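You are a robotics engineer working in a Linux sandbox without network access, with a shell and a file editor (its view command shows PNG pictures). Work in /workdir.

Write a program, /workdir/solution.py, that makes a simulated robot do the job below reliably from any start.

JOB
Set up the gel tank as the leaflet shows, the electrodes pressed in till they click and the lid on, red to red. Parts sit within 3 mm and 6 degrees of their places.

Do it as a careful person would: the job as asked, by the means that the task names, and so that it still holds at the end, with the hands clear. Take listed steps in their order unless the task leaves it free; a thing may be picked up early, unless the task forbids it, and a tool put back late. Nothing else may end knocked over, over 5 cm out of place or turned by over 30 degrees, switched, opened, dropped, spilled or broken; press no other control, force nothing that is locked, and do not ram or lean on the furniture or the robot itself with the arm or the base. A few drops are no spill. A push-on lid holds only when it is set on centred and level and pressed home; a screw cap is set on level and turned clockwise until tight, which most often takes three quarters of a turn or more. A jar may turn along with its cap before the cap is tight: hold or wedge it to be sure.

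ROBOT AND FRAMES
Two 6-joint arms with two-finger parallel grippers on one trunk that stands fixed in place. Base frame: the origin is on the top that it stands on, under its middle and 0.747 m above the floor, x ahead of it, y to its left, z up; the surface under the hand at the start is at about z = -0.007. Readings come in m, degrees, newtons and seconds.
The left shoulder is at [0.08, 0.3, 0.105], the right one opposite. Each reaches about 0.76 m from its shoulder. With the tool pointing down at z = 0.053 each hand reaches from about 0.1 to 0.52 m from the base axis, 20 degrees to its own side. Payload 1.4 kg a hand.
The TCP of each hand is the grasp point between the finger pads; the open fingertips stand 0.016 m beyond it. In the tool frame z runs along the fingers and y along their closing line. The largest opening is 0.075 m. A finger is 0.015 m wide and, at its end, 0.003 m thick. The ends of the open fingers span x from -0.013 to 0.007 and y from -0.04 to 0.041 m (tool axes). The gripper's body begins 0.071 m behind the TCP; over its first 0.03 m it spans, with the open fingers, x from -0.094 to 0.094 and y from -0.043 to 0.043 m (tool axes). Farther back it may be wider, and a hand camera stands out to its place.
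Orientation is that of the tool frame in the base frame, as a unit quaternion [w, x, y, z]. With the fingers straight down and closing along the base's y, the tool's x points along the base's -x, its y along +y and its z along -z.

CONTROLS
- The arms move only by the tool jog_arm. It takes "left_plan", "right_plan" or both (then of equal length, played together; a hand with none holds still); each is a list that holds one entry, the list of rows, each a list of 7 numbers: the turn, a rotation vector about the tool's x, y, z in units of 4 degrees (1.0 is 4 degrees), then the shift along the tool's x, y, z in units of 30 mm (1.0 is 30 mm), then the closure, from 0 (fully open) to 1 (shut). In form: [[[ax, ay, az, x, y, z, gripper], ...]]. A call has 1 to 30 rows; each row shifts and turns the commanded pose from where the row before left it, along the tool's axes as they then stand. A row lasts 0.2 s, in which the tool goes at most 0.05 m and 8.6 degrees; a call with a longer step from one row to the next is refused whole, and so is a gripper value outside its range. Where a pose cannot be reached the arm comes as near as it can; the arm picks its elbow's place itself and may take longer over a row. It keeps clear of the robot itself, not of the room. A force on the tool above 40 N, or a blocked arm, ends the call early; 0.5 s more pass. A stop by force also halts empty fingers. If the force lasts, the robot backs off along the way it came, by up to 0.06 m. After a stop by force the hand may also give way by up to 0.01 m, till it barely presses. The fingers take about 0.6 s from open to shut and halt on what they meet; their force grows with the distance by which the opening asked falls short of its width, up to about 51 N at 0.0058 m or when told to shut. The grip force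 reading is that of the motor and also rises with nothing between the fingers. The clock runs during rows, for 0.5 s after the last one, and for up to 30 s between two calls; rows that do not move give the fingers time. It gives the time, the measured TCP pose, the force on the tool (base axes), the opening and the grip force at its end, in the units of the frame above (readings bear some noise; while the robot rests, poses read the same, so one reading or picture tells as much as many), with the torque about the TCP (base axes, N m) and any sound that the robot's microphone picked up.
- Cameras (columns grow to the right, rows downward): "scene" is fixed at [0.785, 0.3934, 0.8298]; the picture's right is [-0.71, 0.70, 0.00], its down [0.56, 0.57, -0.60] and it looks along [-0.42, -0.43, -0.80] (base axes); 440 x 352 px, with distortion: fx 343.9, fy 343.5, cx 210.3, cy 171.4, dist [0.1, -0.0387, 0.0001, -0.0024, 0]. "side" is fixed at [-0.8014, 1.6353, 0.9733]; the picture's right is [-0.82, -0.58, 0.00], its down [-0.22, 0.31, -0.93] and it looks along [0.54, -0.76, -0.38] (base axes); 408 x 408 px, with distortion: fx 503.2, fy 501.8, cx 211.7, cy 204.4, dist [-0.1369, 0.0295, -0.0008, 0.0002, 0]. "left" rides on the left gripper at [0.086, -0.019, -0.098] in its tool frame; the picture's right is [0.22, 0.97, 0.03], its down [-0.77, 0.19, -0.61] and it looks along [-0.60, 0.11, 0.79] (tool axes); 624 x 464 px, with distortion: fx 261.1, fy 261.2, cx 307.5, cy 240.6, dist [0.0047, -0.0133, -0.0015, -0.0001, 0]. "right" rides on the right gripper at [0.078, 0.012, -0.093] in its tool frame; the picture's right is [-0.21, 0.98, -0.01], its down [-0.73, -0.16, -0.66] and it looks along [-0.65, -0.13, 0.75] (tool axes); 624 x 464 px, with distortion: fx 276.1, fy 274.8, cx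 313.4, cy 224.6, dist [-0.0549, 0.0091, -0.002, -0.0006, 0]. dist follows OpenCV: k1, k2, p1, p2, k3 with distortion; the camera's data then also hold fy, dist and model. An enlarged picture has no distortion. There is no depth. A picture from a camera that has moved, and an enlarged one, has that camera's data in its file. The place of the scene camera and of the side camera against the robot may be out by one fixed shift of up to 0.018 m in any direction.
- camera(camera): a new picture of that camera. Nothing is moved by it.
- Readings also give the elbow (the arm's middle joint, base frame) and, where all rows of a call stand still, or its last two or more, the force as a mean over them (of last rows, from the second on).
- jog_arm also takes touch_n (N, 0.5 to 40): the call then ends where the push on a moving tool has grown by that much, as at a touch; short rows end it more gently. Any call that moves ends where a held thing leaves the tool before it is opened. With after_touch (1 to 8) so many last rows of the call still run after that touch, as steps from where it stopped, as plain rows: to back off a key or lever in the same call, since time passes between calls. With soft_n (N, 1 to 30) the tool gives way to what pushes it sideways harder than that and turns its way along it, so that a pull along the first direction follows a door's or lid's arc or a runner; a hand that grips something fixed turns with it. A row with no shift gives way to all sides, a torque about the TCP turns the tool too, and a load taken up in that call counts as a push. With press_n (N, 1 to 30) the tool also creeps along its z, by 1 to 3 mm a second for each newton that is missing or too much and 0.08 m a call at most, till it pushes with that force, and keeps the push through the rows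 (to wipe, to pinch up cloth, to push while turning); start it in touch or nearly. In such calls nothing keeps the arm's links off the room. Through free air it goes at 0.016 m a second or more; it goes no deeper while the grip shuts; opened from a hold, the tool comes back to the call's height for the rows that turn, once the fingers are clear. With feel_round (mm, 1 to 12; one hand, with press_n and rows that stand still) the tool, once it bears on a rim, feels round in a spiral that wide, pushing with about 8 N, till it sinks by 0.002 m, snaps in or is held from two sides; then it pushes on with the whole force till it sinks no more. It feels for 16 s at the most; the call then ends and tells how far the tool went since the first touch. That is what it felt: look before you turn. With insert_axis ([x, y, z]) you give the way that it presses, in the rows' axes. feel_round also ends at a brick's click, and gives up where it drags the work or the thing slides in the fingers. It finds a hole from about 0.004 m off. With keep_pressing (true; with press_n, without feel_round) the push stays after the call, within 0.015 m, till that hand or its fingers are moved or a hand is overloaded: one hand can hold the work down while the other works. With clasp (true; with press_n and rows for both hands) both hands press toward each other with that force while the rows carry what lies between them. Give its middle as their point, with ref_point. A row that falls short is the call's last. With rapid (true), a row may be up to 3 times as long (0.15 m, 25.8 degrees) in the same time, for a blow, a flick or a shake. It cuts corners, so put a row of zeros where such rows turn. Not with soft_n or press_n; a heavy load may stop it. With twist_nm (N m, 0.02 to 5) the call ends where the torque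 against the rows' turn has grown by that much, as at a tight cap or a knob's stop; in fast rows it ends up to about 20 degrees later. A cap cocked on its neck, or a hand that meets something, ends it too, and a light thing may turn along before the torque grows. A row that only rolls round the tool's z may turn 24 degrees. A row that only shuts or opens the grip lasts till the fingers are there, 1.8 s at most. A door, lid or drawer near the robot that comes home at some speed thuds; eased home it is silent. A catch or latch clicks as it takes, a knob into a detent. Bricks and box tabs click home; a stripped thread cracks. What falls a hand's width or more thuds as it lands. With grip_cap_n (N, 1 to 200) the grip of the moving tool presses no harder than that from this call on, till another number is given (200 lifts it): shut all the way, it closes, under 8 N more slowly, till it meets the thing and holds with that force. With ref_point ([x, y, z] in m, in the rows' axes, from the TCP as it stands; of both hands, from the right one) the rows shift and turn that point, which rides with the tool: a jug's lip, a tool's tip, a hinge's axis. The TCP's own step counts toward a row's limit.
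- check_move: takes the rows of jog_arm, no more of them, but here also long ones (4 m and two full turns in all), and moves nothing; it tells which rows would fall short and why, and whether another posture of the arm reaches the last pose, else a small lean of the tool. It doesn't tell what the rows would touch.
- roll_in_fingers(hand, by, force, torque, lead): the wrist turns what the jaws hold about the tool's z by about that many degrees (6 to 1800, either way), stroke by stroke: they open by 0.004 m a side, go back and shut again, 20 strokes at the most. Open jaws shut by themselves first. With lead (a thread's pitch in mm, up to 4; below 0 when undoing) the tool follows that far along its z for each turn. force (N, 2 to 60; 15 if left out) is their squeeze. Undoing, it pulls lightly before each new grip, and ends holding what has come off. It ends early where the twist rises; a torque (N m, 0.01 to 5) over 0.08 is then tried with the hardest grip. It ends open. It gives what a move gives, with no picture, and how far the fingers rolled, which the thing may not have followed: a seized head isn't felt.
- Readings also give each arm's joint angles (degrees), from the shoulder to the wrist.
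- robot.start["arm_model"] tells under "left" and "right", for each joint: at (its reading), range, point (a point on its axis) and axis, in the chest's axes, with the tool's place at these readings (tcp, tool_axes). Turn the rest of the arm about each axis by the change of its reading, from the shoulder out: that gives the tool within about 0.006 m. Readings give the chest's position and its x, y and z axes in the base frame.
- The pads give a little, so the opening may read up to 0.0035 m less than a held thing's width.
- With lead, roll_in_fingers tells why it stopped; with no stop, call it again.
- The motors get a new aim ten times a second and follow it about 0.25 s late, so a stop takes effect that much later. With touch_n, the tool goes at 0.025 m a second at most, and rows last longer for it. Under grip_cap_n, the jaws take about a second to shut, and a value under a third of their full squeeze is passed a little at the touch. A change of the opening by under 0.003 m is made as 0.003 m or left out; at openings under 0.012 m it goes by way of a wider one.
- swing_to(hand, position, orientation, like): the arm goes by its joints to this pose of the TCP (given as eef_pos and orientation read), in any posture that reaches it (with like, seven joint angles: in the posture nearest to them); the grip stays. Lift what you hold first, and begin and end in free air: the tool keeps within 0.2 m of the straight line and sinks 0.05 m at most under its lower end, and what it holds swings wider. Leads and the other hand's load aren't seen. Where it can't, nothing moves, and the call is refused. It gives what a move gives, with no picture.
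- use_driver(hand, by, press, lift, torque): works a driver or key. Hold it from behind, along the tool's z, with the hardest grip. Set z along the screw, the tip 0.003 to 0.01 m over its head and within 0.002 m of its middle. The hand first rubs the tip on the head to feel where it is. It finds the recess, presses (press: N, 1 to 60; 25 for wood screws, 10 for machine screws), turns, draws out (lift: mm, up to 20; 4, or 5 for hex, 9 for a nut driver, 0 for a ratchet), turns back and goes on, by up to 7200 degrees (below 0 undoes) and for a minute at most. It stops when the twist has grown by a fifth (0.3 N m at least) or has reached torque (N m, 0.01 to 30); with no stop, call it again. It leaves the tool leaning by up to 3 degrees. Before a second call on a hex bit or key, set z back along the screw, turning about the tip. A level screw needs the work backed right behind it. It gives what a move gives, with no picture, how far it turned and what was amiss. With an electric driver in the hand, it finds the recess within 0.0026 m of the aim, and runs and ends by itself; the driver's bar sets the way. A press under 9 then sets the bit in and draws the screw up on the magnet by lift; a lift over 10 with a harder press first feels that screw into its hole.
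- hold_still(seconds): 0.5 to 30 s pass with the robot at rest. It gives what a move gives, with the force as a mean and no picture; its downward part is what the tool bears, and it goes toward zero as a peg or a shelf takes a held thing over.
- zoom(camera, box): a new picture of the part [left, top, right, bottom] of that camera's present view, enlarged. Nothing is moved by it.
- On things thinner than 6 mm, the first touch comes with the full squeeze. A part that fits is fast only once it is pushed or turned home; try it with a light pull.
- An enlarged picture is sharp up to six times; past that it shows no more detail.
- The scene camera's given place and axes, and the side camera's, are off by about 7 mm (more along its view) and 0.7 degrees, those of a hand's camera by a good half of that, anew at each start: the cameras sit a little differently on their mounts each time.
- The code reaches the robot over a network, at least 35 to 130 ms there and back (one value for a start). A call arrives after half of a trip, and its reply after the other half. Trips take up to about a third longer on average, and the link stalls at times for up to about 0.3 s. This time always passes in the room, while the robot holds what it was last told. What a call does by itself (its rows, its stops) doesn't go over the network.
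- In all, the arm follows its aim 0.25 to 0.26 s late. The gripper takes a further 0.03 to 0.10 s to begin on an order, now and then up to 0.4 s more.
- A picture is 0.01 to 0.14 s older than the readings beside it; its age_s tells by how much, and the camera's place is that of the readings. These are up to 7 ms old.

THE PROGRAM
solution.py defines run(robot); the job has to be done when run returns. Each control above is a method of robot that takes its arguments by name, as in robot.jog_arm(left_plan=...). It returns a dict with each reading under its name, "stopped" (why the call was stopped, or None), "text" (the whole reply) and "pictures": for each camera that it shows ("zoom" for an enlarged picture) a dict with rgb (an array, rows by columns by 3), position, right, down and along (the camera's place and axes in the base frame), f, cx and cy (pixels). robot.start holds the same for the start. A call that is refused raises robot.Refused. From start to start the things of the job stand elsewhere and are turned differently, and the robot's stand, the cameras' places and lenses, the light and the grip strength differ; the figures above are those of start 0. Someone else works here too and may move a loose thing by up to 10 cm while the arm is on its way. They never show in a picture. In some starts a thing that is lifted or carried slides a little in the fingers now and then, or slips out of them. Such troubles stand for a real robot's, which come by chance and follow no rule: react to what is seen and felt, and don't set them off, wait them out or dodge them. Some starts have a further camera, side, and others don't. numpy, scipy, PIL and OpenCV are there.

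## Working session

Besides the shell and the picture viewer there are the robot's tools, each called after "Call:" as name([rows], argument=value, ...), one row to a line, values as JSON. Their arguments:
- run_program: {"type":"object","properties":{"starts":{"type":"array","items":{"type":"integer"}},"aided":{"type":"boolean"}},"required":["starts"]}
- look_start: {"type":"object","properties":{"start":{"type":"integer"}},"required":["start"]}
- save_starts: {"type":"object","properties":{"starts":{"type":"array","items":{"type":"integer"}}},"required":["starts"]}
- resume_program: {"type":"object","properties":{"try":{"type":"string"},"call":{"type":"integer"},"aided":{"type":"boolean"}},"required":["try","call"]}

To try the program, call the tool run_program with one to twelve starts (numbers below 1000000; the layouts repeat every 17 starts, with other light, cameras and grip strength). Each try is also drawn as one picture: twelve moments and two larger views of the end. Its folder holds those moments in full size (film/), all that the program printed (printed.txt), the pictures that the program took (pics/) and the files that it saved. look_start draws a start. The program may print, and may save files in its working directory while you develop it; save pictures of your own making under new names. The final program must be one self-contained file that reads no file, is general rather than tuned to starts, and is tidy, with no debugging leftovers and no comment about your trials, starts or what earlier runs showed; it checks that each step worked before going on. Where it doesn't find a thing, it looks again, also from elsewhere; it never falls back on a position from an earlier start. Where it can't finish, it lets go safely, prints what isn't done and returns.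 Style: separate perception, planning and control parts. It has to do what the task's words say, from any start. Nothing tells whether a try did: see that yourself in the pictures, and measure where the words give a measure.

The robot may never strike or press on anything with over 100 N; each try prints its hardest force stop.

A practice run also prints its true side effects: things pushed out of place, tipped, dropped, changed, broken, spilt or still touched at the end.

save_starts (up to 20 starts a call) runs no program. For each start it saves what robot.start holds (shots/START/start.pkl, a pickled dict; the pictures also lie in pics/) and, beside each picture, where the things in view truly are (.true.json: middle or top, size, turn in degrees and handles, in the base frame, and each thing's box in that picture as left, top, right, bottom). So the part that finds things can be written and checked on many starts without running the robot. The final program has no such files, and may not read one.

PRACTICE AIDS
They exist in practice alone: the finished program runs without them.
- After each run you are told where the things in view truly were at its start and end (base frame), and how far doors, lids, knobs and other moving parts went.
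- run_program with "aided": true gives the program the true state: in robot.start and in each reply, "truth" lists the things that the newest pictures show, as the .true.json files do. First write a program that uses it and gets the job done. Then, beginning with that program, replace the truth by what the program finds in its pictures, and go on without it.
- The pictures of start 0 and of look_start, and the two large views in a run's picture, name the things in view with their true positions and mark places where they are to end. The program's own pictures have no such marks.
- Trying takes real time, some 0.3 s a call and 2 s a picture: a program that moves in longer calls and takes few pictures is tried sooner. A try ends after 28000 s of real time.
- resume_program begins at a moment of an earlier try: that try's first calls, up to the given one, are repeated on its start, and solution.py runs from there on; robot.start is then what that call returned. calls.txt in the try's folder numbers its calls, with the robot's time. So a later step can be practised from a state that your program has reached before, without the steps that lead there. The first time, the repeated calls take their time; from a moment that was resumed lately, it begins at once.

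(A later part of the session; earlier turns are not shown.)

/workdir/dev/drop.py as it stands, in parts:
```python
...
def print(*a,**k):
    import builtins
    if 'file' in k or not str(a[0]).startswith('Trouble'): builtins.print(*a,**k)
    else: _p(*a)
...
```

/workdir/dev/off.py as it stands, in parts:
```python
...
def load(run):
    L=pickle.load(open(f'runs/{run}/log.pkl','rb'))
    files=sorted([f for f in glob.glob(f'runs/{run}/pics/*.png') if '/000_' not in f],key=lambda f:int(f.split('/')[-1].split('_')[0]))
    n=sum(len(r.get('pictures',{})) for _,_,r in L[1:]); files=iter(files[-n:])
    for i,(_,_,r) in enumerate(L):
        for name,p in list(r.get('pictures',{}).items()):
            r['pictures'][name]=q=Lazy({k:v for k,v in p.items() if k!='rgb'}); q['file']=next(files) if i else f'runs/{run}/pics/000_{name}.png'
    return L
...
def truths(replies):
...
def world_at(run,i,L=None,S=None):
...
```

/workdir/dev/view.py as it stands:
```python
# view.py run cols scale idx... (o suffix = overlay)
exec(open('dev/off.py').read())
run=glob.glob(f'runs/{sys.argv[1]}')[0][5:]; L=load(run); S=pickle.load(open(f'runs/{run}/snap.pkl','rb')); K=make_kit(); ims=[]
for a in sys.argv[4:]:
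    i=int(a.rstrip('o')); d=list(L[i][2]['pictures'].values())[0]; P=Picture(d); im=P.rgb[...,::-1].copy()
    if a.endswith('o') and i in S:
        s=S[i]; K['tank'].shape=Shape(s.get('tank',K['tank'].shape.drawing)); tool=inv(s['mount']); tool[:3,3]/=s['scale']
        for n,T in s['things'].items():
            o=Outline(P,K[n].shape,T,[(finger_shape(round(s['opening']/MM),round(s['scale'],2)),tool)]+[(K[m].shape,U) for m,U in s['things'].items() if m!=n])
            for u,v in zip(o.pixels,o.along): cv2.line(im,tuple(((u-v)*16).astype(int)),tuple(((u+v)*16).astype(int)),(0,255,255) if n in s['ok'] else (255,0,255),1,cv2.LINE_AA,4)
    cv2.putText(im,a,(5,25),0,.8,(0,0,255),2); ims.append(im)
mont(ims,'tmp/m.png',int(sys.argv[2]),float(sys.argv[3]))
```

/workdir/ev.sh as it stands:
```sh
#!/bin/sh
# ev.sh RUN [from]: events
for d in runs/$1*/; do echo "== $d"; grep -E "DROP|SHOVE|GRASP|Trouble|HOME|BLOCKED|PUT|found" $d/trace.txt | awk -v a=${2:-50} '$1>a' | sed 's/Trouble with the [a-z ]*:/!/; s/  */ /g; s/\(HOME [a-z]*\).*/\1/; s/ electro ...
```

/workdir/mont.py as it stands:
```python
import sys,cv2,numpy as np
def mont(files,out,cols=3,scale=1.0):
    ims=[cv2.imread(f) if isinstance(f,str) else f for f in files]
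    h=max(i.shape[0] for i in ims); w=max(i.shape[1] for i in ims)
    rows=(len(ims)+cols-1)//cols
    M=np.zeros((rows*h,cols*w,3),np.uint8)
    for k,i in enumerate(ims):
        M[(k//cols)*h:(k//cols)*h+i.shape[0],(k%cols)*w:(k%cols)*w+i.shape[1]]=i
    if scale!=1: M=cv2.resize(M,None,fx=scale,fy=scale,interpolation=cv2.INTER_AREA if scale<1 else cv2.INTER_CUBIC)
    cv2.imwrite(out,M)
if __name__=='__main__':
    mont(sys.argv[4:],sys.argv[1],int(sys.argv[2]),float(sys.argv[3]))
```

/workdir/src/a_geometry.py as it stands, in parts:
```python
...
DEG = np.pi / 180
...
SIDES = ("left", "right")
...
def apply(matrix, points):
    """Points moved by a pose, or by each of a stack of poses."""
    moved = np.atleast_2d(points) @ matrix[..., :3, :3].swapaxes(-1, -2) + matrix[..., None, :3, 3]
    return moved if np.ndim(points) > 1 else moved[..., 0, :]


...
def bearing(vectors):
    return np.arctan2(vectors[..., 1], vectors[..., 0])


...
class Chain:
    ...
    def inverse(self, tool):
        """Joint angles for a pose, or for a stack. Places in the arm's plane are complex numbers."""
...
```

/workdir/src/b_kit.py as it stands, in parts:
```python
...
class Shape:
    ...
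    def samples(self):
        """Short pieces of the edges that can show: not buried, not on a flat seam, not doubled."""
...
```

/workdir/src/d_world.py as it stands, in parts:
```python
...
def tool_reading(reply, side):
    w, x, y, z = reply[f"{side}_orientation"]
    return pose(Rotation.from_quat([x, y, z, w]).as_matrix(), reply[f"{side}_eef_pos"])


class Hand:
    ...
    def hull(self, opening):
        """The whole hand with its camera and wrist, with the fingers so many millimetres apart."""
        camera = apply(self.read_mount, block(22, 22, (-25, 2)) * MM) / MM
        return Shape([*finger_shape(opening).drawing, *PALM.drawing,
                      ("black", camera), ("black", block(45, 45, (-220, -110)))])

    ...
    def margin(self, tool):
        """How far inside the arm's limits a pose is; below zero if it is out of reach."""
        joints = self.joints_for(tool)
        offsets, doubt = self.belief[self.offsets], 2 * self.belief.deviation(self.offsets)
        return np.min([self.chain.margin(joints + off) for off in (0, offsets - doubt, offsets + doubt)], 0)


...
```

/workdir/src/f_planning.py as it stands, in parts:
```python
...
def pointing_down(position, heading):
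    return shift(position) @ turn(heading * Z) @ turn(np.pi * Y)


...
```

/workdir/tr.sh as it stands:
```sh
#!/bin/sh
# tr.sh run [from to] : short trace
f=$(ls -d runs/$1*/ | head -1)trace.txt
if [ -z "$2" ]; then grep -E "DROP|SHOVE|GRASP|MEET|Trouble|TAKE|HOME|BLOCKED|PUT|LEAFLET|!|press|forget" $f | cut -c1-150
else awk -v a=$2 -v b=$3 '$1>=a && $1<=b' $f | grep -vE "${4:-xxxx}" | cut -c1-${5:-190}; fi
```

Call:
run_program(starts=[43,47,49], aided=true)

```text
start 43: the program ran to its end; ended at 849 s after 687 calls; force stops 0; side effects: none; picture: runs/026_start43/film.png
truly, at the start (base frame, m): gel tray middle [0.496, -0.214, 0.018], turned -59.0 degrees; casting gate middle [0.394, -0.399, 0.022], turned 81.0 degrees; casting gate middle [0.426, -0.438, 0.022], turned -79.0 degrees; blue gel comb middle [0.285, -0.413, 0.023], turned -85.0 degrees; green gel comb middle [0.285, -0.336, 0.019], turned 80.0 degrees; orange gel comb middle [0.263, -0.379, 0.019], turned 104.0 degrees; gel tank lid middle [0.359, 0.083, 0.026], turned 86.0 degrees; black electrode middle [0.243, 0.085, 0.034], turned -85.0 degrees; red electrode middle [0.243, 0.047, 0.034], turned 97.0 degrees; teal lab t-shirt middle [0.275, 0.366, 0.038], its own corners (two of the hem, then the upper outer ends) [[0.308, 0.467, -0.005], [0.293, 0.435, -0.005], [0.227, 0.46, 0.024], [0.241, 0.46, -0.003]], the middle of its top edge [0.257, 0.303, 0.069], 13% lying open; gel tank leaflet middle [0.562, 0.173, 0.126], turned -77.0 degrees; gel tank kit board middle [0.321, -0.15, 0.008], turned -85.0 degrees; gel tank middle [0.27, -0.154, 0.024], turned -85.0 degrees
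truly, at the end (base frame, m): gel tray middle [0.27, -0.155, 0.044], turned -85.0 degrees; casting gate middle [0.274, -0.208, 0.045], turned -85.0 degrees; casting gate middle [0.265, -0.1, 0.045], turned -85.0 degrees; blue gel comb middle [0.268, -0.126, 0.048], turned -85.0 degrees; green gel comb middle [0.27, -0.155, 0.048], turned 95.0 degrees; orange gel comb middle [0.273, -0.183, 0.048], turned -85.0 degrees; gel tank lid middle [0.269, -0.155, 0.066], turned -85.0 degrees; black electrode middle [0.263, -0.069, 0.046], turned 95.0 degrees; red electrode middle [0.277, -0.24, 0.046], turned 95.0 degrees; teal lab t-shirt middle [0.275, 0.366, 0.038], its own corners (two of the hem, then the upper outer ends) [[0.308, 0.467, -0.005], [0.293, 0.435, -0.005], [0.227, 0.46, 0.024], [0.241, 0.46, -0.003]], the middle of its top edge [0.257, 0.303, 0.069], 13% lying open; gel tank middle [0.27, -0.154, 0.024], turned -85.0 degrees; gel tank kit board middle [0.321, -0.15, 0.008], turned -85.0 degrees; gel tank leaflet middle [0.562, 0.173, 0.126], turned -77.0 degrees
calls 688 cpu 85

start 47: the program ran to its end; ended at 1163 s after 875 calls; force stops 0; side effects: gt orange was dropped, not set down; picture: runs/026_start47/film.png
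truly, at the start (base frame, m): gel tray middle [0.5, -0.296, 0.023], turned 15.0 degrees; casting gate middle [0.384, -0.429, 0.027], turned -65.0 degrees; casting gate middle [0.39, -0.46, 0.027], turned 99.0 degrees; blue gel comb middle [0.282, -0.41, 0.028], turned -88.0 degrees; green gel comb middle [0.28, -0.322, 0.028], turned -89.0 degrees; orange gel comb middle [0.272, -0.352, 0.024], turned 83.0 degrees; gel tank lid middle [0.391, 0.091, 0.031], turned 98.0 degrees; black electrode middle [0.268, 0.106, 0.04], turned -88.0 degrees; red electrode middle [0.269, 0.043, 0.04], turned 92.0 degrees; teal lab t-shirt middle [0.318, 0.378, 0.042], its own corners (two of the hem, then the upper outer ends) [[0.356, 0.476, -0.002], [0.339, 0.445, -0.002], [0.274, 0.474, 0.028], [0.288, 0.473, 0.001]], the middle of its top edge [0.298, 0.318, 0.075], 13% lying open; gel tank leaflet middle [0.599, 0.188, 0.129], turned -90.0 degrees; small gel pack middle [0.151, -0.623, -0.179]; yellow tube case middle [0.268, -0.562, -0.178], turned -75.0 degrees; teal sample box right side middle [0.279, -0.514, -0.187], turned to 0.0 degrees (shut 90.0, open 0.0); teal sample box inner wall middle [0.14, -0.404, -0.187], turned to 0.0 degrees (shut 90.0, open 0.0); teal sample box front wall middle [0.191, -0.403, -0.187], turned to -0.0 degrees (shut 90.0, open 0.0)
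truly, at the end (base frame, m): gel tray middle [0.252, -0.131, 0.049], turned 88.0 degrees; casting gate middle [0.254, -0.075, 0.05], turned -92.0 degrees; casting gate middle [0.25, -0.187, 0.05], turned 89.0 degrees; blue gel comb middle [0.253, -0.102, 0.053], turned -92.0 degrees; green gel comb middle [0.253, -0.13, 0.053], turned 88.0 degrees; orange gel comb middle [0.234, -0.327, 0.007], turned 1.0 degrees; gel tank lid middle [0.252, -0.131, 0.072], turned -91.0 degrees; black electrode middle [0.254, -0.043, 0.052], turned -92.0 degrees; red electrode middle [0.249, -0.22, 0.052], turned 88.0 degrees; teal lab t-shirt middle [0.317, 0.378, 0.042], its own corners (two of the hem, then the upper outer ends) [[0.356, 0.476, -0.002], [0.339, 0.445, -0.002], [0.275, 0.474, 0.027], [0.288, 0.473, 0.001]], the middle of its top edge [0.297, 0.318, 0.075], 13% lying open; gel tank middle [0.252, -0.131, 0.029], turned -92.0 degrees; gel tank kit board middle [0.307, -0.134, 0.012], turned -93.0 degrees; gel tank leaflet middle [0.599, 0.188, 0.129], turned -90.0 degrees
truly, parts that move: teal sample box right side turns from 90 (shut) to 0 (open) degrees: 0 at the start, 0 to 0 on the way, 0 at the end; teal sample box inner wall turns from 90 (shut) to 0 (open) degrees: 0 at the start, 0 to 0 on the way, 0 at the end; teal sample box front wall turns from 90 (shut) to 0 (open) degrees: -0 at the start, -0 to -0 on the way, -0 at the end; teal sample box back wall turns from 90 (shut) to 0 (open) degrees: -0 at the start, -0 to -0 on the way, -0 at the end; teal sample box lid turns from 90 (shut) to 0 (open) degrees: -0 at the start, -0 to -0 on the way, -0 at the end; teal sample box right lid wing turns from 90 (shut) to 0 (open) degrees: 0 at the start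, 0 to 0 on the way, 0 at the end; teal sample box lid flap turns from 90 (shut) to 0 (open) degrees: 0 at the start, 0 to 0 on the way, 0 at the end; teal sample box right back ear turns from 90 (shut) to 0 (open) degrees: 0 at the start, 0 to 0 on the way, 0 at the end
SKIP the orange comb could not be seated
calls 876 cpu 207

start 49: the program ran to its end; ended at 793 s after 634 calls; force stops 0; side effects: none; picture: runs/026_start49/film.png
truly, at the start (base frame, m): gel tray middle [0.463, -0.218, 0.019], turned -68.0 degrees; casting gate middle [0.39, -0.331, 0.02], turned 70.0 degrees; casting gate middle [0.4, -0.37, 0.02], turned 96.0 degrees; blue gel comb middle [0.283, -0.333, 0.021], turned -88.0 degrees; green gel comb middle [0.282, -0.289, 0.021], turned 92.0 degrees; orange gel comb middle [0.273, -0.256, 0.017], turned 95.0 degrees; gel tank lid middle [0.43, 0.013, 0.025], turned -81.0 degrees; black electrode middle [0.266, 0.184, 0.033], turned -88.0 degrees; red electrode middle [0.28, 0.135, 0.033], turned 97.0 degrees; teal lab t-shirt middle [0.313, 0.455, 0.036], its own corners (two of the hem, then the upper outer ends) [[0.351, 0.554, -0.008], [0.335, 0.523, -0.008], [0.27, 0.551, 0.021], [0.284, 0.55, -0.006]], the middle of its top edge [0.293, 0.396, 0.069], 12% lying open; gel tank leaflet middle [0.615, 0.222, 0.123], turned -90.0 degrees; gel tank kit board middle [0.335, -0.063, 0.006], turned -88.0 degrees; gel tank middle [0.281, -0.065, 0.022], turned -88.0 degrees; luer adapter middle [0.407, 0.488, -0.169], turned -88.0 degrees; vacuum manifold kit board middle [0.501, 0.188, -0.184], turned -88.0 degrees; luer adapter middle [0.46, 0.489, -0.169], turned -88.0 degrees
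truly, at the end (base frame, m): gel tray middle [0.281, -0.065, 0.043], turned -88.0 degrees; casting gate middle [0.279, -0.008, 0.044], turned 92.0 degrees; casting gate middle [0.283, -0.121, 0.044], turned 92.0 degrees; blue gel comb middle [0.352, 0.022, 0.003], turned -174.0 degrees; green gel comb middle [0.282, -0.065, 0.047], turned 91.0 degrees; orange gel comb middle [0.281, -0.094, 0.047], turned 91.0 degrees; gel tank lid middle [0.281, -0.066, 0.066], turned -88.0 degrees; black electrode middle [0.278, 0.024, 0.045], turned -88.0 degrees; red electrode middle [0.284, -0.153, 0.045], turned 92.0 degrees; teal lab t-shirt middle [0.313, 0.455, 0.036], its own corners (two of the hem, then the upper outer ends) [[0.351, 0.554, -0.008], [0.335, 0.523, -0.008], [0.27, 0.551, 0.021], [0.284, 0.55, -0.006]], the middle of its top edge [0.293, 0.396, 0.069], 12% lying open; gel tank middle [0.281, -0.065, 0.022], turned -88.0 degrees; gel tank kit board middle [0.335, -0.063, 0.006], turned -88.0 degrees; gel tank leaflet middle [0.615, 0.222, 0.123], turned -90.0 degrees
SKIP the blue comb could not be seated
Traceback (most recent call last):
  File "solution.py", line 2276, in run
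    try: _run(_L)
         ~~~~^^^^
  File "solution.py", line 2160, in run
    Assembly(robot).run()
    ~~~~~~~~~~~~~~~~~~~^^
  File "solution.py", line 2172, in g
    try: r=f(*a,**k)
           ~^^^^^^^^
  File "solution.py", line 2156, in run
    self.withdraw(step)
    ~~~~~~~~~~~~~^^^^^^
  File "solution.py", line 2143, in withdraw
    self.put_down(step.thing, self.planner.stopover(step, self.present_grip(step.thing)))
                              ~~~~~~~~~~~~~~~~~~~~~^^^^^^^^^^^^^^^^^^^^^^^^^^^^^^^^^^^^^
  File "solution.py", line 1546, in stopover
    costs = np.minimum(costs, 1e3 + penalties) + self.strain(grip, places, least=DEG)
                                                 ~~~~~~~~~~~^^^^^^^^^^^^^^^^^^^^^^^^^
  File "solution.py", line 1419, in strain
    margin = np.minimum(*(grip.hand.margin(raised(places, height) @ grip.tool) for height in (0, rise)))
  File "solution.py", line 1419, in <genexpr>
    margin = np.minimum(*(grip.hand.margin(raised(places, height) @ grip.tool) for height in (0, rise)))
                          ^^^^^^^^^^^^^^^^
AttributeError: 'NoneType' object has no attribute 'margin'

calls 635 cpu 128
```

```bash
cd /workdir && ./ev.sh 026 50 4000
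```

```text
== runs/026_start43/
68 HOME red;116 HOME black;140 DROP tray 7 15;144 found tray [ 486. -187. -2.] -149 up [0.04 0.07 1. ];185 HOME tray;223 HOME first;247 DROP second 12 16;251 found second [ 345. -274. 4.] -1 up [-1. -0. -0.02];261 GRASP second right rim2;283 GRASP second left end;312 GRASP second right tab;340 HOME second;359 DROP blue 3 22;363 found blue [ 287. -413. 2.] -175 up [0. 0. 1.];402 HOME blue;422 DROP green 10 17;426 found green [ 350. -282. -2.] -170 up [-0.96 -0. 0.29];437 GRASP green right rim12;461 GRASP green left tab;493 HOME green;517 DROP orange 7 17;523 found orange [ 256. -326. 7.] 140 up [-1. 0.04 -0.01];534 GRASP orange right rim0;556 GRASP orange left end;588 GRASP orange right tab;615 HOME orange;642 PUT lid [384. -18. 0.] 110;681 HOME lid;

== runs/026_start47/
56 DROP red 6 17;60 found red [294. 31. 13.] -11 up [-1. -0.05 0.05];71 GRASP red left rim12;98 GRASP red right tab;124 HOME red;169 HOME black;204 HOME tray;225 DROP first 3 23;229 found first [ 387. -437. -0.] -158 up [-0.03 -0.01 1. ];241 ! the first isn't where it was.;243 found first [ 387. -438. -5.] 22 up [0.04 0. 1. ];246 found first [ 370. -462. 56.] 17 up [-0.19 0.71 -0.68];277 HOME first;296 DROP second 6 18;300 found second [ 424. -457. -9.] -173 up [-0.04 0.02 1. ];332 HOME second;355 DROP blue 9 22;437 found blue [ 81. -466. -15.] -161 up [-1. 0.02 0.01];447 GRASP blue right rim14;474 GRASP blue left tab;504 HOME blue;528 DROP green 9 16;532 found green [ 281. -292. -8.] -178 up [-0.98 0.02 0.22];542 ! there is no room for the fingers.;549 GRASP green right rim18;571 GRASP green left tab;584 PUT green [294. 16. -11.] 62;623 HOME green;643 DROP orange 7 16;647 found orange [ 270. -361. -6.] -179 up [-1. 0.03 -0.06];657 GRASP orange right rim12;665 ! the fingers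 landed on something.;668 ! the orange isn't where it was.;670 found orange [ 225. -351. -4.] 177 up [-1. 0.04 -0.01];685 GRASP orange right rim10;693 ! the fingers landed on something.;705 GRASP orange right rim14;713 ! the fingers landed on something.;725 GRASP orange right rim6;733 ! the fingers landed on something.;745 GRASP orange right rim10;753 ! the fingers landed on something.;765 GRASP orange right rim14;773 ! the fingers landed on something.;785 GRASP orange right rim6;793 ! the fingers landed on something.;793 Trouble SKIP the orange could not be seated;796 found tank [ 247. -134. -13.] -2 up [ 0. -0. 1.];803 ! the lid has moved.;820 PUT lid [378. -74. -12.] 103;821 DROP lid 13 18;826 found lid [371. -51. -11.] -174 up [0.01 0.01 1. ];869 HOME lid;

== runs/026_start49/
60 DROP red 9 26;65 found red [316. 80. -0.] -172 up [0. 0. 1.];105 HOME red;148 HOME black;174 DROP tray 10 17;178 found tray [ 409. -145. 15.] 15 up [-0.37 -0.01 0.93];217 HOME tray;242 DROP first 12 22;250 found first [ 387. -206. -4.] 168 up [-0.04 -0. 1. ];291 HOME first;312 DROP second 8 19;316 found second [ 394. -322. -5.] 8 up [ 0.04 -0.01 1. ];339 ! stopped in row 8 (right hand): the held thing left the tool; the;342 found second [ 380. -295. -5.] -171 up [-0.03 0.01 1. ];382 HOME second;403 DROP blue 17 20;419 found blue [ 284. -135. 51.] -5 up [ 0.04 -0.45 -0.89];430 GRASP blue right end;445 ! it can't be made out in the fingers.;451 ! it can't be made out in the fingers.;457 ! it can't be made out in the fingers.;463 ! it can't be made out in the fingers.;469 ! it can't be made out in the fingers.;475 ! it can't be made out in the fingers.;481 ! it can't be made out in the fingers.;487 ! it can't be made out in the fingers.;488 Trouble SKIP the blue could not be seated;520 HOME green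;563 HOME orange;585 DROP lid 6 9;590 found lid [429. 11. -5.] 8 up [-0.01 -0.01 1. ];628 HOME lid;
```

```bash
cd /workdir && export OMP_NUM_THREADS=1; cat > dev/drift.py <<'E'
exec(open('dev/off.py').read())
run=glob.glob(f'runs/{sys.argv[1]}')[0][5:]; L=load(run); S=pickle.load(open(f'runs/{run}/snap.pkl','rb')); last=None
for i in sorted(k for k in S if isinstance(k,int)):
    if 'tank' not in S[i]['places']: continue
    T=S[i]['places']['tank']; t=truths([L[i][2]]).get('tank'); v=np.r_[T[:3,3]*1e3,bearing(T[:3,0])/DEG]
    if last is None or abs(v-last).max()>2.5: print(i,v.round(1),'%.3f'%S[i]['scale'],t and (t[0]['centre'],t[0]['yaw'])); last=v
E
python3 dev/drift.py 026_start47; ./tr.sh 026_start47 650 694 "zzz" 175
```

```text
11 [ 287.4 -138.1    0.9  -86.8] 0.979 ([0.281, -0.142, 0.029], -88.0)
17 [ 285.2 -139.8   -1.6  -89. ] 0.990 ([0.281, -0.142, 0.029], -88.0)
25 [ 283.1 -140.4    1.2  -88.6] 0.978 ([0.281, -0.142, 0.029], -88.0)
70 [ 282.8 -143.1    2.7  -88.6] 0.969 ([0.281, -0.142, 0.029], -88.0)
97 [ 282.9 -140.5    2.9  -88. ] 0.970 ([0.28, -0.141, 0.029], -87.0)
216 [ 281.5 -140.9    0.4  -87.5] 0.972 None
230 [ 281.6 -141.8   -3.3  -87.4] 0.972 ([0.28, -0.141, 0.029], -87.0)
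244 [ 281.5 -142.5   -7.   -87.4] 0.973 ([0.28, -0.141, 0.029], -87.0)
282 [ 276.8 -144.2   -7.8  -87.4] 0.973 ([0.28, -0.141, 0.029], -87.0)
337 [ 274.8 -144.8  -10.7  -87.7] 0.973 ([0.28, -0.141, 0.029], -87.0)
797 [ 247.2 -134.2  -12.6  -91.7] 0.973 ([0.252, -0.131, 0.029], -92.0)
873 [ 247.7 -136.9  -12.2  -91.6] 0.973 ([0.252, -0.131, 0.029], -92.0)
650    look r tank+0.42/189(2.7,0.7) orang+0.41/81(3.2,0.6)
650 TAKE orange comb right lean 0 open 19 [ 271. -361.   -9.]
651   move r 9 [ 303. -384.  103.] err [ 1.1  0.4  0.5 -0.3 -0.3  0.4] f [1.4, -0.9, 0.1]  
652    look r orang+0.52/72(1.5,0.5)
653    zoom r orang+0.65/96(0.5,0.2)
654   move r 4 [ 303. -344.  103.] err [ 0.4  0.1  0.6 -0.3 -0.1  0.4] f [0.5, -0.5, 0.1]  
655   move r 7 [ 303. -344.   29.] err [ 1.   0.   0.9 -0.1  0.  -0.1] f [-0.2, 0.2, 0.6]  
656    look r orang+0.59/97(0.5,0.5)
657    zoom r orang+0.58/109(0.4,0.2)
657 GRASP orange comb right rim12
658   move r 2 [ 302. -344.    8.] err [ 2.1 -2.4  1.6 -0.2 -0.2 -0.3] f [0.3, -0.5, 3.0]  
659   move r 1 [ 302. -344.    8.] err [ 2.2 -1.6  1.3 -0.2 -0.6 -0.2] f [0.4, -1.4, 2.2]  
660   move r 1 [ 302. -344.    8.] err [ 2.1 -1.5  1.2 -0.3 -0.8 -0.4] f [-1.2, -1.6, 3.6]  
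661   move r 1 [ 302. -344.    8.] err [ 2.1 -1.5  1.2 -0.5 -0.5 -0.1] f [-1.0, -0.2, 3.7]  
662   move r 1 [ 302. -344.    8.] err [ 2.  -1.3  1.2 -0.4 -0.6 -0. ] f [0.4, -2.1, 3.1]  
663   move r 1 [ 302. -344.    8.] err [ 1.9 -1.2  1.2 -0.2 -0.5 -0.1] f [-0.2, -2.7, 3.9]  
664   move r 4 [ 302. -344.   -3.] err [ 1.9 -1.7  8.2 -0.4 -0.3 -0. ] f [-2.9, -1.3, 12.6]  
665   move r 1 [ 302. -344.   15.] err [-4.1 -0.8 -5.2 -0.1  1.2  0. ] f [1.3, -1.5, -1.7]  
665   ! grasp Setback('the fingers landed on something')
665   ! take Setback('the fingers landed on something')
665 Trouble with the orange comb: the fingers landed on something.
665 TAKE orange comb right lean 0 open 27 [ 272. -361.   -8.]
666   move r 10 [ 237. -310.  103.] err [-8.1  6.3 -2.3  1.5  1.8  0.6] f [0.5, -0.4, 0.8]  
667    look r tank-0.07/133 lid-0.07/30 orang-0.12/59
668    zoom r orang-0.07/119
668   forget orange comb 4 [ 272. -361.   -8.]
668   ! take Setback("the orange comb isn't where it was")
668 Trouble with the orange comb: the orange comb isn't where it was.
669   move r 10 [ 252. -361.  128.] err [-3.3  2.8  0.6  0.3  0.5 -0.2] f [-1.1, 0.0, -0.7]  
670    look r tank-0.05/168
670   found orange comb [ 225. -351.   -4.] 177 up [-1.    0.04 -0.01]
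671    zoom r orang+0.65/119(1.9,1.1)
672   move r 7 [ 214. -412.  127.] err [-2.   1.1 -0.1 -0.1  0.5  0.2] f [0.6, 0.3, 0.6]  
673    look r tank-0.05/175 orang+0.44/86(0.8,0.7)
673 TAKE orange comb right lean 0 open 37 [ 225. -351.   -6.]
674   move r 6 [ 190. -377.  102.] err [-0.3 -0.9  0.8  0.   0.2  0. ] f [0.0, -1.8, 1.0]  
675    look r tank-0.07/154 orang+0.41/71(1.0,0.2)
676    zoom r orang+0.62/135(1.5,0.5)
677   move r 4 [ 192. -336.  102.] err [-0.7  0.8 -0.3  0.   0.  -0. ] f [-0.2, -1.0, 0.3]  
678   move r 6 [ 192. -336.   35.] err [-0.7 -0.2 19.7  0.  -0.1 -0.2] f [0.1, -0.6, 1.4]  
679   move r 2 [ 192. -336.   35.] err [-0.8 -0.2 19.7  0.  -0.1 -0.2] f [0.8, -0.2, 0.3]  
680   move r 2 [ 192. -336.   35.] err [-0.8 -0.2 19.7  0.  -0.1 -0.2] f [1.1, 0.6, 0.1]  
681   move r 2 [ 192. -336.   35.] err [-0.8 -0.2 19.7  0.  -0.1 -0.2] f [0.8, -0.2, 0.4]  
682   move r 2 [ 192. -336.   35.] err [-0.8 -0.2 19.7  0.  -0.1 -0.2] f [-0.4, 1.1, 0.6]  
683   move r 2 [ 192. -336.   35.] err [-0.8 -0.2 19.7  0.  -0.1 -0.2] f [0.0, -0.9, 0.8]  
684    look r tank-0.07/167 orang+0.50/54(0.7,0.9)
685    zoom r orang+0.63/125(0.8,0.1)
685 GRASP orange comb right rim10
686   move r 4 [ 192. -336.   14.] err [-0.5 -0.3 41.   0.1 -0.2  0.1] f [0.8, 0.6, 0.4]  
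687   move r 4 [ 192. -336.   14.] err [-0.5 -0.3 41.   0.1 -0.2  0.1] f [-0.7, 0.1, 0.9]  
688   move r 4 [ 192. -336.   14.] err [-0.5 -0.3 41.   0.1 -0.2  0.1] f [-0.6, -0.7, 0.8]  
689   move r 4 [ 192. -336.   14.] err [-0.5 -0.3 41.   0.1 -0.2  0.1] f [-0.2, -0.2, 0.3]  
690   move r 4 [ 192. -336.   14.] err [-0.5 -0.3 41.   0.1 -0.2  0.1] f [0.2, 0.3, -0.3]  
691   move r 4 [ 192. -336.   14.] err [-0.5 -0.3 41.   0.1 -0.2  0.1] f [1.0, 0.6, 0.0]  
692   move r 14 [ 192. -336.    3.] err [-0.3 -0.3 52.   0.1 -0.2  0.1] f [0.8, 0.1, 0.9]  
693   move r 3 [ 192. -336.   21.] err [ 0.5 -1.2 51.1  0.1 -0.1  0.2] f [0.1, 0.8, 0.5]  
693   ! grasp Setback('the fingers landed on something')
693   ! take Setback('the fingers landed on something')
693 Trouble with the orange comb: the fingers landed on something.
693 TAKE orange comb right lean 0 open 29 [ 226. -350.   -7.]
694   move r 7 [ 188. -292.  102.] err [ 0.6  0.1  0.1 -0.1 -0.1  0.4] f [1.2, -0.5, 1.2]  
```

```bash
cd /workdir && export OMP_NUM_THREADS=1; cat > tmp/q8.py <<'E'
exec(open('dev/off.py').read())
run='026_start47'; L=load(run); S=pickle.load(open(f'runs/{run}/snap.pkl','rb'))
print(L[678][2]['text'][:420])
W,h,P=world_at(run,684,L,S)
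for i in (677,678,692,712,732,752):
    T=tool_reading(L[i][2],'right'); p=apply(T,h.hull(30).samples.point)-h.chain.foot; r=norm(p[:,:2],axis=1); print(i,(T[:3,3]*1e3).round(),T[:3,0].round(2),T[:3,2].round(2),r.min().round(3),p[r.argmin()].round(3),L[i][2]['right_joint angles'])
for i in sorted(k[1] for k in S if not isinstance(k,int)):
    if 190<i<290 and i%2==0 or i in(66,70,97):
        d=S[('w',i)]; m=d['mean']; sd=np.sqrt(np.diag(d['cov'])); print(i,(m[1]*1e3).round(1),(sd[1]*1e3).round(1),'L',(m[3]*1e3).round(0),'R',(m[7]*1e3).round(0),(m[6]/DEG).round(1),(m[8][:3]*1e3).round(1))
E
python3 tmp/q8.py; ./tr.sh 026_start47 203 250 "move|grip" 170
```

```text
204 HOME tray [-0.8  0.2  0.7  0.3  0.  -0.1] scale 0.971
208    look r tank+0.58/147(0.6,0.2) tray+0.53/241(0.7,0.1) lid+0.55/52(5.4,0.4)
209    zoom r tray+0.60/343(1.0,0.1)
209 TAKE first gate right lean -6 open 20 [ 386. -430.    3.]
211    look r tank+0.36/187(5.8,0.6) blue+0.51/40(18.5,5.9) green+0.60/59(2.5,0.7) orang+0.48/45(1.0,0.8) first+0.54/67(2.4,2.3) secon+0.46/69(1.9,1.1)
212    zoom r first+0.60/118(2.3,1.0)
215    look r blue+0.50/33(0.3,0.3) green+0.60/41(0.7,0.4) orang+0.65/47(0.7,0.6) first+0.42/77(6.2,2.0) secon+0.47/76(0.7,0.3)
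216    zoom r first+0.59/111(2.2,0.2)
223    look r blue+0.47/33(0.4,0.3) green+0.59/42(1.0,0.5) orang+0.66/47(0.9,0.6) first+0.46/55(2.4,2.6) secon+0.52/76(0.9,0.3)
224    zoom r first+0.49/79(0.4,0.4)
224   in hand [ 0.3  1.7  0.8  2.2 -0.1  0.2]
225 DROP first gate 3 23
226 Trouble with the first gate: drop.
227   forget first gate 15 [ 386. -431.   87.]
229    look r blue+0.45/55(16.1,8.0) orang+0.60/21(7.4,2.6) secon+0.43/58(1.0,1.4)
229   found first gate [ 387. -437.   -0.] -158 up [-0.03 -0.01  1.  ]
230    zoom r first+0.66/115(3.2,2.4)
232    look r blue+0.51/25(10.8,3.0) first-0.31/65 secon-0.34/62
234    look r first+0.50/58(1.5,1.3) blue+0.45/56(1.3,0.2) green+0.45/37(6.9,1.7) orang+0.47/46(36.1,11.6) secon+0.40/56(1.0,0.7)
234 TAKE first gate right lean -6 open 20 [ 386. -437.   -4.]
236    look r blue+0.56/29(1.4,0.5) green+0.66/38(0.8,0.5) orang+0.62/35(1.2,0.5) first+0.46/70(1.5,1.3) secon-0.36/70
237    zoom r first+0.54/117(1.4,0.4)
240    look r blue+0.47/33(0.9,0.1) green+0.60/38(0.6,0.3) orang+0.67/46(0.3,0.7) first-0.34/77 secon+0.47/75(1.5,0.4)
241    zoom r first-0.35/116
241   forget first gate 3 [ 386. -437.   -4.]
241   ! take Setback("the first gate isn't where it was")
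241 Trouble with the first gate: the first gate isn't where it was.
243    look r blue+0.52/60(11.5,3.9) green-0.30/15 orang+0.55/21(5.2,2.1) secon+0.43/57(1.5,1.4)
243   found first gate [ 387. -438.   -5.] 22 up [0.04 0.   1.  ]
244    zoom r first+0.64/115(3.2,2.4)
246    look r blue+0.50/22(9.9,2.8) first-0.35/66 secon-0.36/63
246   found first gate [ 370. -462.   56.] 17 up [-0.19  0.71 -0.68]
247    zoom r first-0.54/63(21.4,14.9)
249    look r blue+0.44/56(0.7,0.2) green+0.46/37(7.2,1.5) orang-0.47/46(35.6,11.4) first+0.50/72(1.0,1.4) secon-0.39/56
249 TAKE first gate right lean 0 open 20 [ 387. -438.   -8.]Traceback (most recent call last):
  File "/workdir/tmp/q8.py", line 3, in <module>
    print(L[678][2]['text'][:420])
          ~~~~~~~~~^^^^^^^^
KeyError: 'text'
```

```bash
cd /workdir && export OMP_NUM_THREADS=1; sed -i "s/print(L\[678\]\[2\]\['text'\]\[:420\])/print({k:v for k,v in L[678][2].items() if not k.startswith(('left','right','chest','truth'))})/" tmp/q8.py; python3 tmp/q8.py; python3 dev/view.py 026_start47 3 .8 216o 230o 234o 241o 656o 657o
```

```text
{'stopped': None, 't': 953.4, 'pictures': {}}
677 [ 197. -332.  116.] [-1.    0.02  0.02] [-0.02  0.01 -1.  ] 0.026 [ 0.025 -0.007  0.219] [-10.6, -18.5, 0.0, 122.2, 77.5, 89.5, -9.7]
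678 [ 197. -333.   69.] [-1.    0.02  0.02] [-0.02  0.01 -1.  ] 0.026 [ 0.025 -0.008  0.172] [-10.9, -17.4, 0.0, 132.2, 66.3, 89.5, -9.9]
692 [ 197. -333.   69.] [-1.    0.02  0.02] [-0.02  0.01 -1.  ] 0.026 [ 0.025 -0.008  0.172] [-10.9, -17.4, 0.0, 132.2, 66.3, 89.5, -9.9]
712 [ 190. -327.   76.] [-1.    0.01  0.03] [-0.03  0.01 -1.  ] 0.019 [ 0.018 -0.007  0.179] [-9.5, -19.1, 0.0, 131.9, 68.7, 89.6, -8.8]
732 [ 202. -332.   82.] [-1.    0.02 -0.1 ] [ 0.1  0.  -1. ] 0.02 [ 0.019 -0.006  0.171] [-10.9, -23.6, 0.0, 132.2, 65.8, 88.9, -9.7]
752 [ 196. -331.   71.] [-1.    0.01  0.02] [-0.02  0.01 -1.  ] 0.025 [ 0.024 -0.006  0.174] [-10.0, -17.7, 0.0, 132.1, 66.9, 89.9, -9.2]
66 [3.] 1.9 L [-5. -3.  0.] R [ 0.  0. -1.] [ 0.  -0.  -0.1 -0.2  0.9  1.8] [ 0. -0. -0.]
70 [2.8] 1.9 L [-6. -3. -0.] R [-0. -0. -1.] [ 0.1  0.1 -0.  -0.2  0.9  1.8] [ 0.  0. -0.]
97 [3.] 4.4 L [-4. -1. -1.] R [-1. -0.  1.] [ 0.1  0.3 -0.1 -0.4  0.7  1.5] [ 0.1 -0.3 -0. ]
192 [3.3] 4.2 L [-6. -0.  3.] R [-1. -0. -0.] [-0.   0.4 -0.4 -0.3  0.6  1.6] [-0.   0.  -0.1]
194 [3.4] 4.2 L [-6. -0.  3.] R [-1.  0.  0.] [-0.   0.4 -0.4 -0.3  0.7  1.6] [ 0.3 -0.2 -0. ]
198 [3.4] 4.2 L [-6. -0.  3.] R [-1.  0.  0.] [ 0.   0.5 -0.4 -0.4  0.7  1.6] [ 0.2 -0.2  0.1]
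208 [3.4] 4.2 L [-6. -0.  3.] R [-1.  0.  0.] [ 0.   0.5 -0.4 -0.4  0.7  1.6] [0.  0.1 0.1]
232 [-3.2] 3.9 L [-6. -2. -3.] R [-0. -3. -5.] [ 0.2  0.6 -0.2 -0.4  0.6  1.7] [ 0.2  0.2 -0.1]
234 [-3.2] 3.9 L [-6. -2. -3.] R [-0. -3. -5.] [ 0.2  0.6 -0.2 -0.4  0.6  1.7] [ 0.2  0.1 -0.1]
236 [-3.4] 3.9 L [-6. -2. -3.] R [-0. -3. -5.] [ 0.2  0.6 -0.3 -0.4  0.6  1.7] [ 0.1 -0.3  0.1]
240 [-3.6] 3.9 L [-6. -2. -3.] R [-0. -3. -5.] [ 0.2  0.6 -0.3 -0.4  0.6  1.7] [-0.  -0.2 -0. ]
246 [-6.9] 3.7 L [-6. -3. -6.] R [-0. -4. -8.] [ 0.2  0.6 -0.2 -0.5  0.6  1.7] [ 0.4  0.2 -0.1]
264 [-8.1] 3.7 L [-7. -3. -7.] R [-2. -4. -9.] [ 0.1  0.6 -0.2 -0.5  0.6  1.7] [ 0.  -0.1 -0. ]
266 [-8.] 3.7 L [-7. -3. -7.] R [-2. -4. -9.] [ 0.1  0.6 -0.2 -0.5  0.6  1.8] [0.4 0.3 0.4]
270 [-7.9] 3.7 L [-7. -3. -7.] R [-2. -4. -9.] [ 0.1  0.6 -0.2 -0.5  0.6  1.8] [0.3 0.2 0.2]
274 [-7.9] 3.7 L [-7. -3. -7.] R [-2. -4. -9.] [ 0.1  0.6 -0.2 -0.5  0.6  1.8] [-0.2  0.4  0.2]
284 [-7.8] 3.7 L [-10.  -3.  -7.] R [-6. -4. -8.] [ 0.1  0.6 -0.2 -0.5  0.6  1.8] [0.  0.1 0. ]
288 [-8.1] 3.7 L [-10.  -2.  -7.] R [-6. -4. -9.] [ 0.1  0.6 -0.2 -0.5  0.6  1.8] [0.2 0.5 0.4]
```

View /workdir/tmp/m.png

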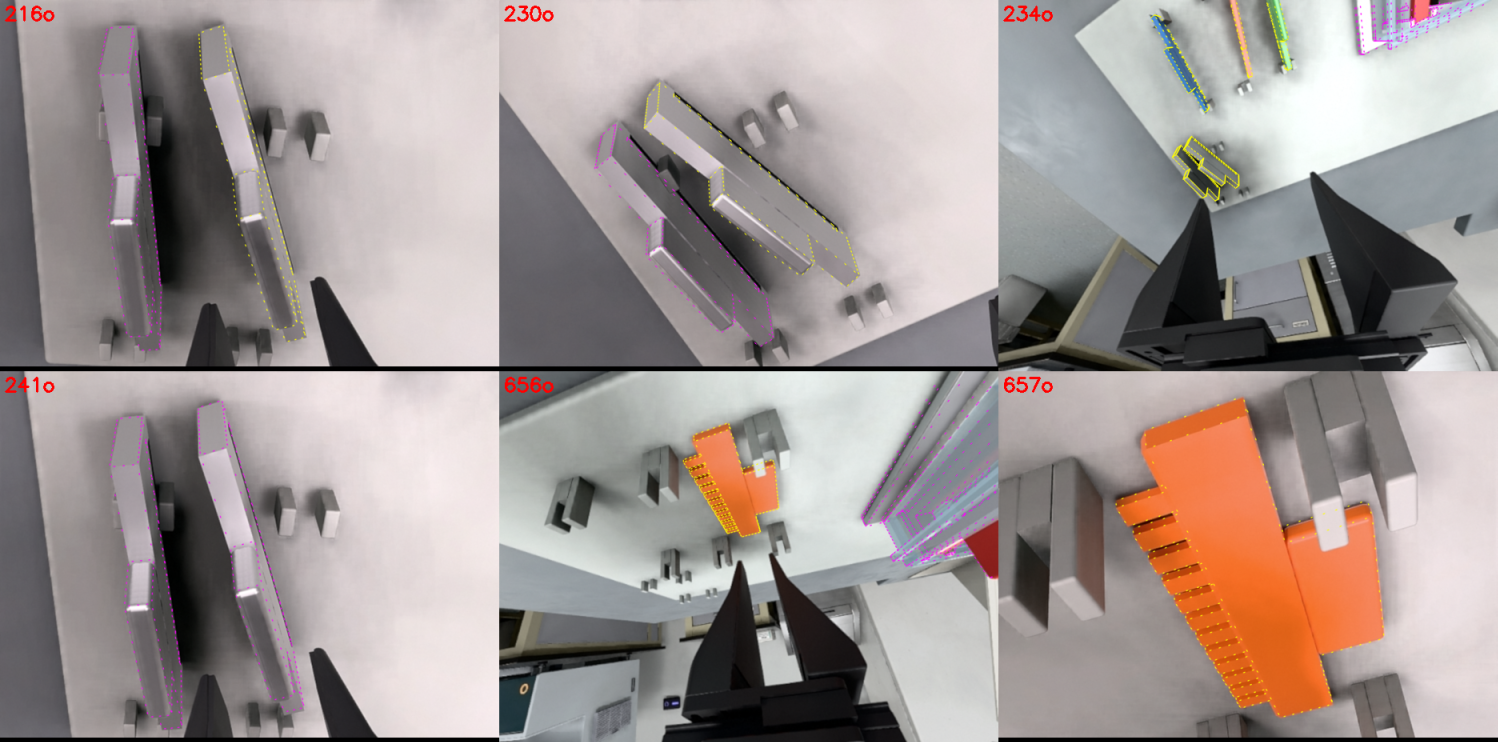

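```bash
cd /workdir && export OMP_NUM_THREADS=1; cat > tmp/q9.py <<'E'
exec(open('dev/off.py').read())
run='026_start47'; L=load(run); S=pickle.load(open(f'runs/{run}/snap.pkl','rb'))
W,h,P=world_at(run,684,L,S); print(h.chain.low/DEG,h.chain.high/DEG)
for z in (.069,.035,.003): T=pointing_down((.197,-.333,z),0); print((h.chain.inverse(T)/DEG).round(1),h.margin(T)/DEG)
J=[]
for d in sorted(glob.glob('runs/02[0-6]_*')):
    try: L=pickle.load(open(d+'/log.pkl','rb'))
    except: continue
    j=np.array([[r[s+'_joint angles'][3] for s in SIDES] for _,_,r in L if 'left_joint angles' in r]); print(d[5:],j.max(0),end='; ')
E
python3 tmp/q9.py; cat dev/replay.py; ./tr.sh 026_start49 419 458 "move" 170 | tail -22;  python3 dev/view.py 026_start49 3 .8 420o 430o 442o 443o 449o 451o
```

```text
[-148.  -88.    2.  -88.    2. -118.] [173. 118. 175.  88. 178. 118.]
[-10.4 -18.6 132.8  65.8  90.  -10.3] 19.063304265928146
[-10.4 -16.3 139.3  57.   90.  -10.3] 27.49109196278377
[-10.4 -12.8 144.7  48.1  90.  -10.3] 33.32709649463931
020_start40 [ 97.5 119.1]; 020_start41 [117.2 124.1]; 020_start44 [106.3 127.7]; 020_start51 [117.9 116.7]; 020_start52 [ 95.4 133.4]; 020_start53 [ 94.4 131.9]; 020_start54 [102.7 132.1]; 020_start55 [113.3 125.8]; 021_start41 [117.8 161.3]; 021_start42 [131.  128.3]; 021_start43 [158.5 139.7]; 022_start41 [94.  92.3]; 022_start42 [94.4 91.4]; 022_start43 [94.3 92.6]; 022_start47 [ 94.8 103.6]; 023_start41 [161.2 125. ]; 024_start56 [127.2 142.6]; 024_start57 [ 97.6 123.1]; 024_start58 [117.7 124.4]; 024_start59 [116.2 118.1]; 024_start60 [108.4 125.8]; 024_start61 [ 95.7 127.6]; 024_start62 [ 95.9 133.1]; 024_start64 [115.3 123.6]; 025_start41 [117.6 124. ]; 025_start42 [135.5 127.6]; 026_start43 [135.6 143.6]; 026_start47 [126.1 149.6]; 026_start49 [119.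  148.6]; # replay.py RUN upto [-q]: run perception on logged pictures
exec(open('dev/off.py').read())
def replay(run,upto,verbose=True):
    L=load(run); W=World(L[0][2]); TT=truths([l[2] for l in L[:40]]); bad=0; good=0
    def st(h): return f"s{W.scale:.3f}±{W.belief.deviation('scale')[0]:.3f} t{W.table*1e3:.1f}±{W.belief.deviation('table')[0]*1e3:.1f} dq{np.degrees(W.belief[h.offsets]).round(1)}±{np.degrees(W.belief.deviation(h.offsets))[3:].round(1)} m{(between(h.read_mount,W.belief[h.mount])*1e3)[:3].round(1)}"
    if verbose: print('true scale %.3f'%(TT['lid'][0]['size'][0]/.22), st(W.hands['right']))
    for i,(n,k,r) in enumerate(L[:upto]):
        if n=='jog_arm': W.hands[list(k)[0][:-5]].take_reading(r)
        if n=='camera' and str(i) not in os.environ.get('SKIP','').split():
            h=W.hands[k['camera']]; P=Picture(r['pictures'][h.side]); exp={t for t in W.known() if W.exposure(h,P,t)>.7 and norm(W.seen_from(h,t)[:3,3])<.36}; seen=W.follow(h,P); bad+=len(exp-seen); good+=len(seen)
            if verbose: print(i,h.side,'seen',[t.name[:5] for t in seen],'missed',[t.name[:5] for t in exp-seen],st(h))
            Zs=[Picture(l[2]['pictures']['zoom'],P.white) for l in itertools.takewhile(lambda l:l[0]=='zoom',L[i+1:])]
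            for t in sorted(W.loose(),key=lambda t:t.sightings):
                if t.sightings<2 and t not in seen and W.detect(h,P,t):
                    zs=[z for z in Zs if W.exposure(h,z,t)>.5]; ok=zs and W.track(h,max(zs,key=lambda z:z.focal[0]*W.exposure(h,z,t)**3),t)
                    if verbose: print('    found',t.name,ok,error(W,t,TT).round(0),st(h))
    print(run,'seen',good,'missed',bad,'scale %.3f/%.3f'%(W.scale,TT['lid'][0]['size'][0]/.22),' '.join(f"{th.name[:3]}{th.sightings}:"+','.join('%.0f'%v for v in error(W,th,TT)) for th in W.known()))
    return W
if __name__=='__main__':
    for r in sorted(glob.glob('runs/'+sys.argv[1])):
        up=int(sys.argv[2]) or min([int(l.split()[0]) for l in open(r+'/trace.txt') if ' 230.]' in l]+[60])
        replay(r[5:],up,'-q' not in sys.argv)
430    zoom r blue+0.65/51(0.8,0.2)
430 GRASP blue comb right end
440   grip 0.003 53.3 [ 256.9 -132.7   62.2] f [0.8, 0.6, 2.1] 
442    look r tank+0.56/177(1.1,0.2) green+0.46/56(1.3,0.9) orang+0.50/59(0.2,1.0)
443    zoom r 
444    look r tank+0.54/175(0.1,0.1) green+0.46/56(1.1,0.9) orang+0.48/59(0.3,1.1)
445    zoom r 
445   ! take Setback("it can't be made out in the fingers")
445 Trouble with the blue comb: it can't be made out in the fingers.
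446 MEET end -> tab [343. -70. 269.] [ 0.21  0.92 -0.32] [ 0.11 -0.99  0.06]
448    look r tank+0.48/97(1.9,0.7) lid+0.60/36(7.8,1.6)
449    zoom r 
450    look r tank+0.51/97(0.7,0.4) lid+0.60/36(6.8,1.5)
451    zoom r 
451 Trouble with the blue comb: it can't be made out in the fingers.
452 MEET end -> tab [299. -11. 255.] [ 0.15  0.99 -0.  ] [ 0.26 -0.96  0.04]
454    look r tank+0.59/171(2.6,0.4) lid+0.69/70(1.3,0.2)
455    zoom r 
456    look r tank+0.60/169(1.4,0.3) lid+0.70/70(0.9,0.3)
457    zoom r 
457 Trouble with the blue comb: it can't be made out in the fingers.
458 MEET end -> tab [304.  -4. 216.] [0.15 0.99 0.01] [ 0.27 -0.96 -0.07]
```

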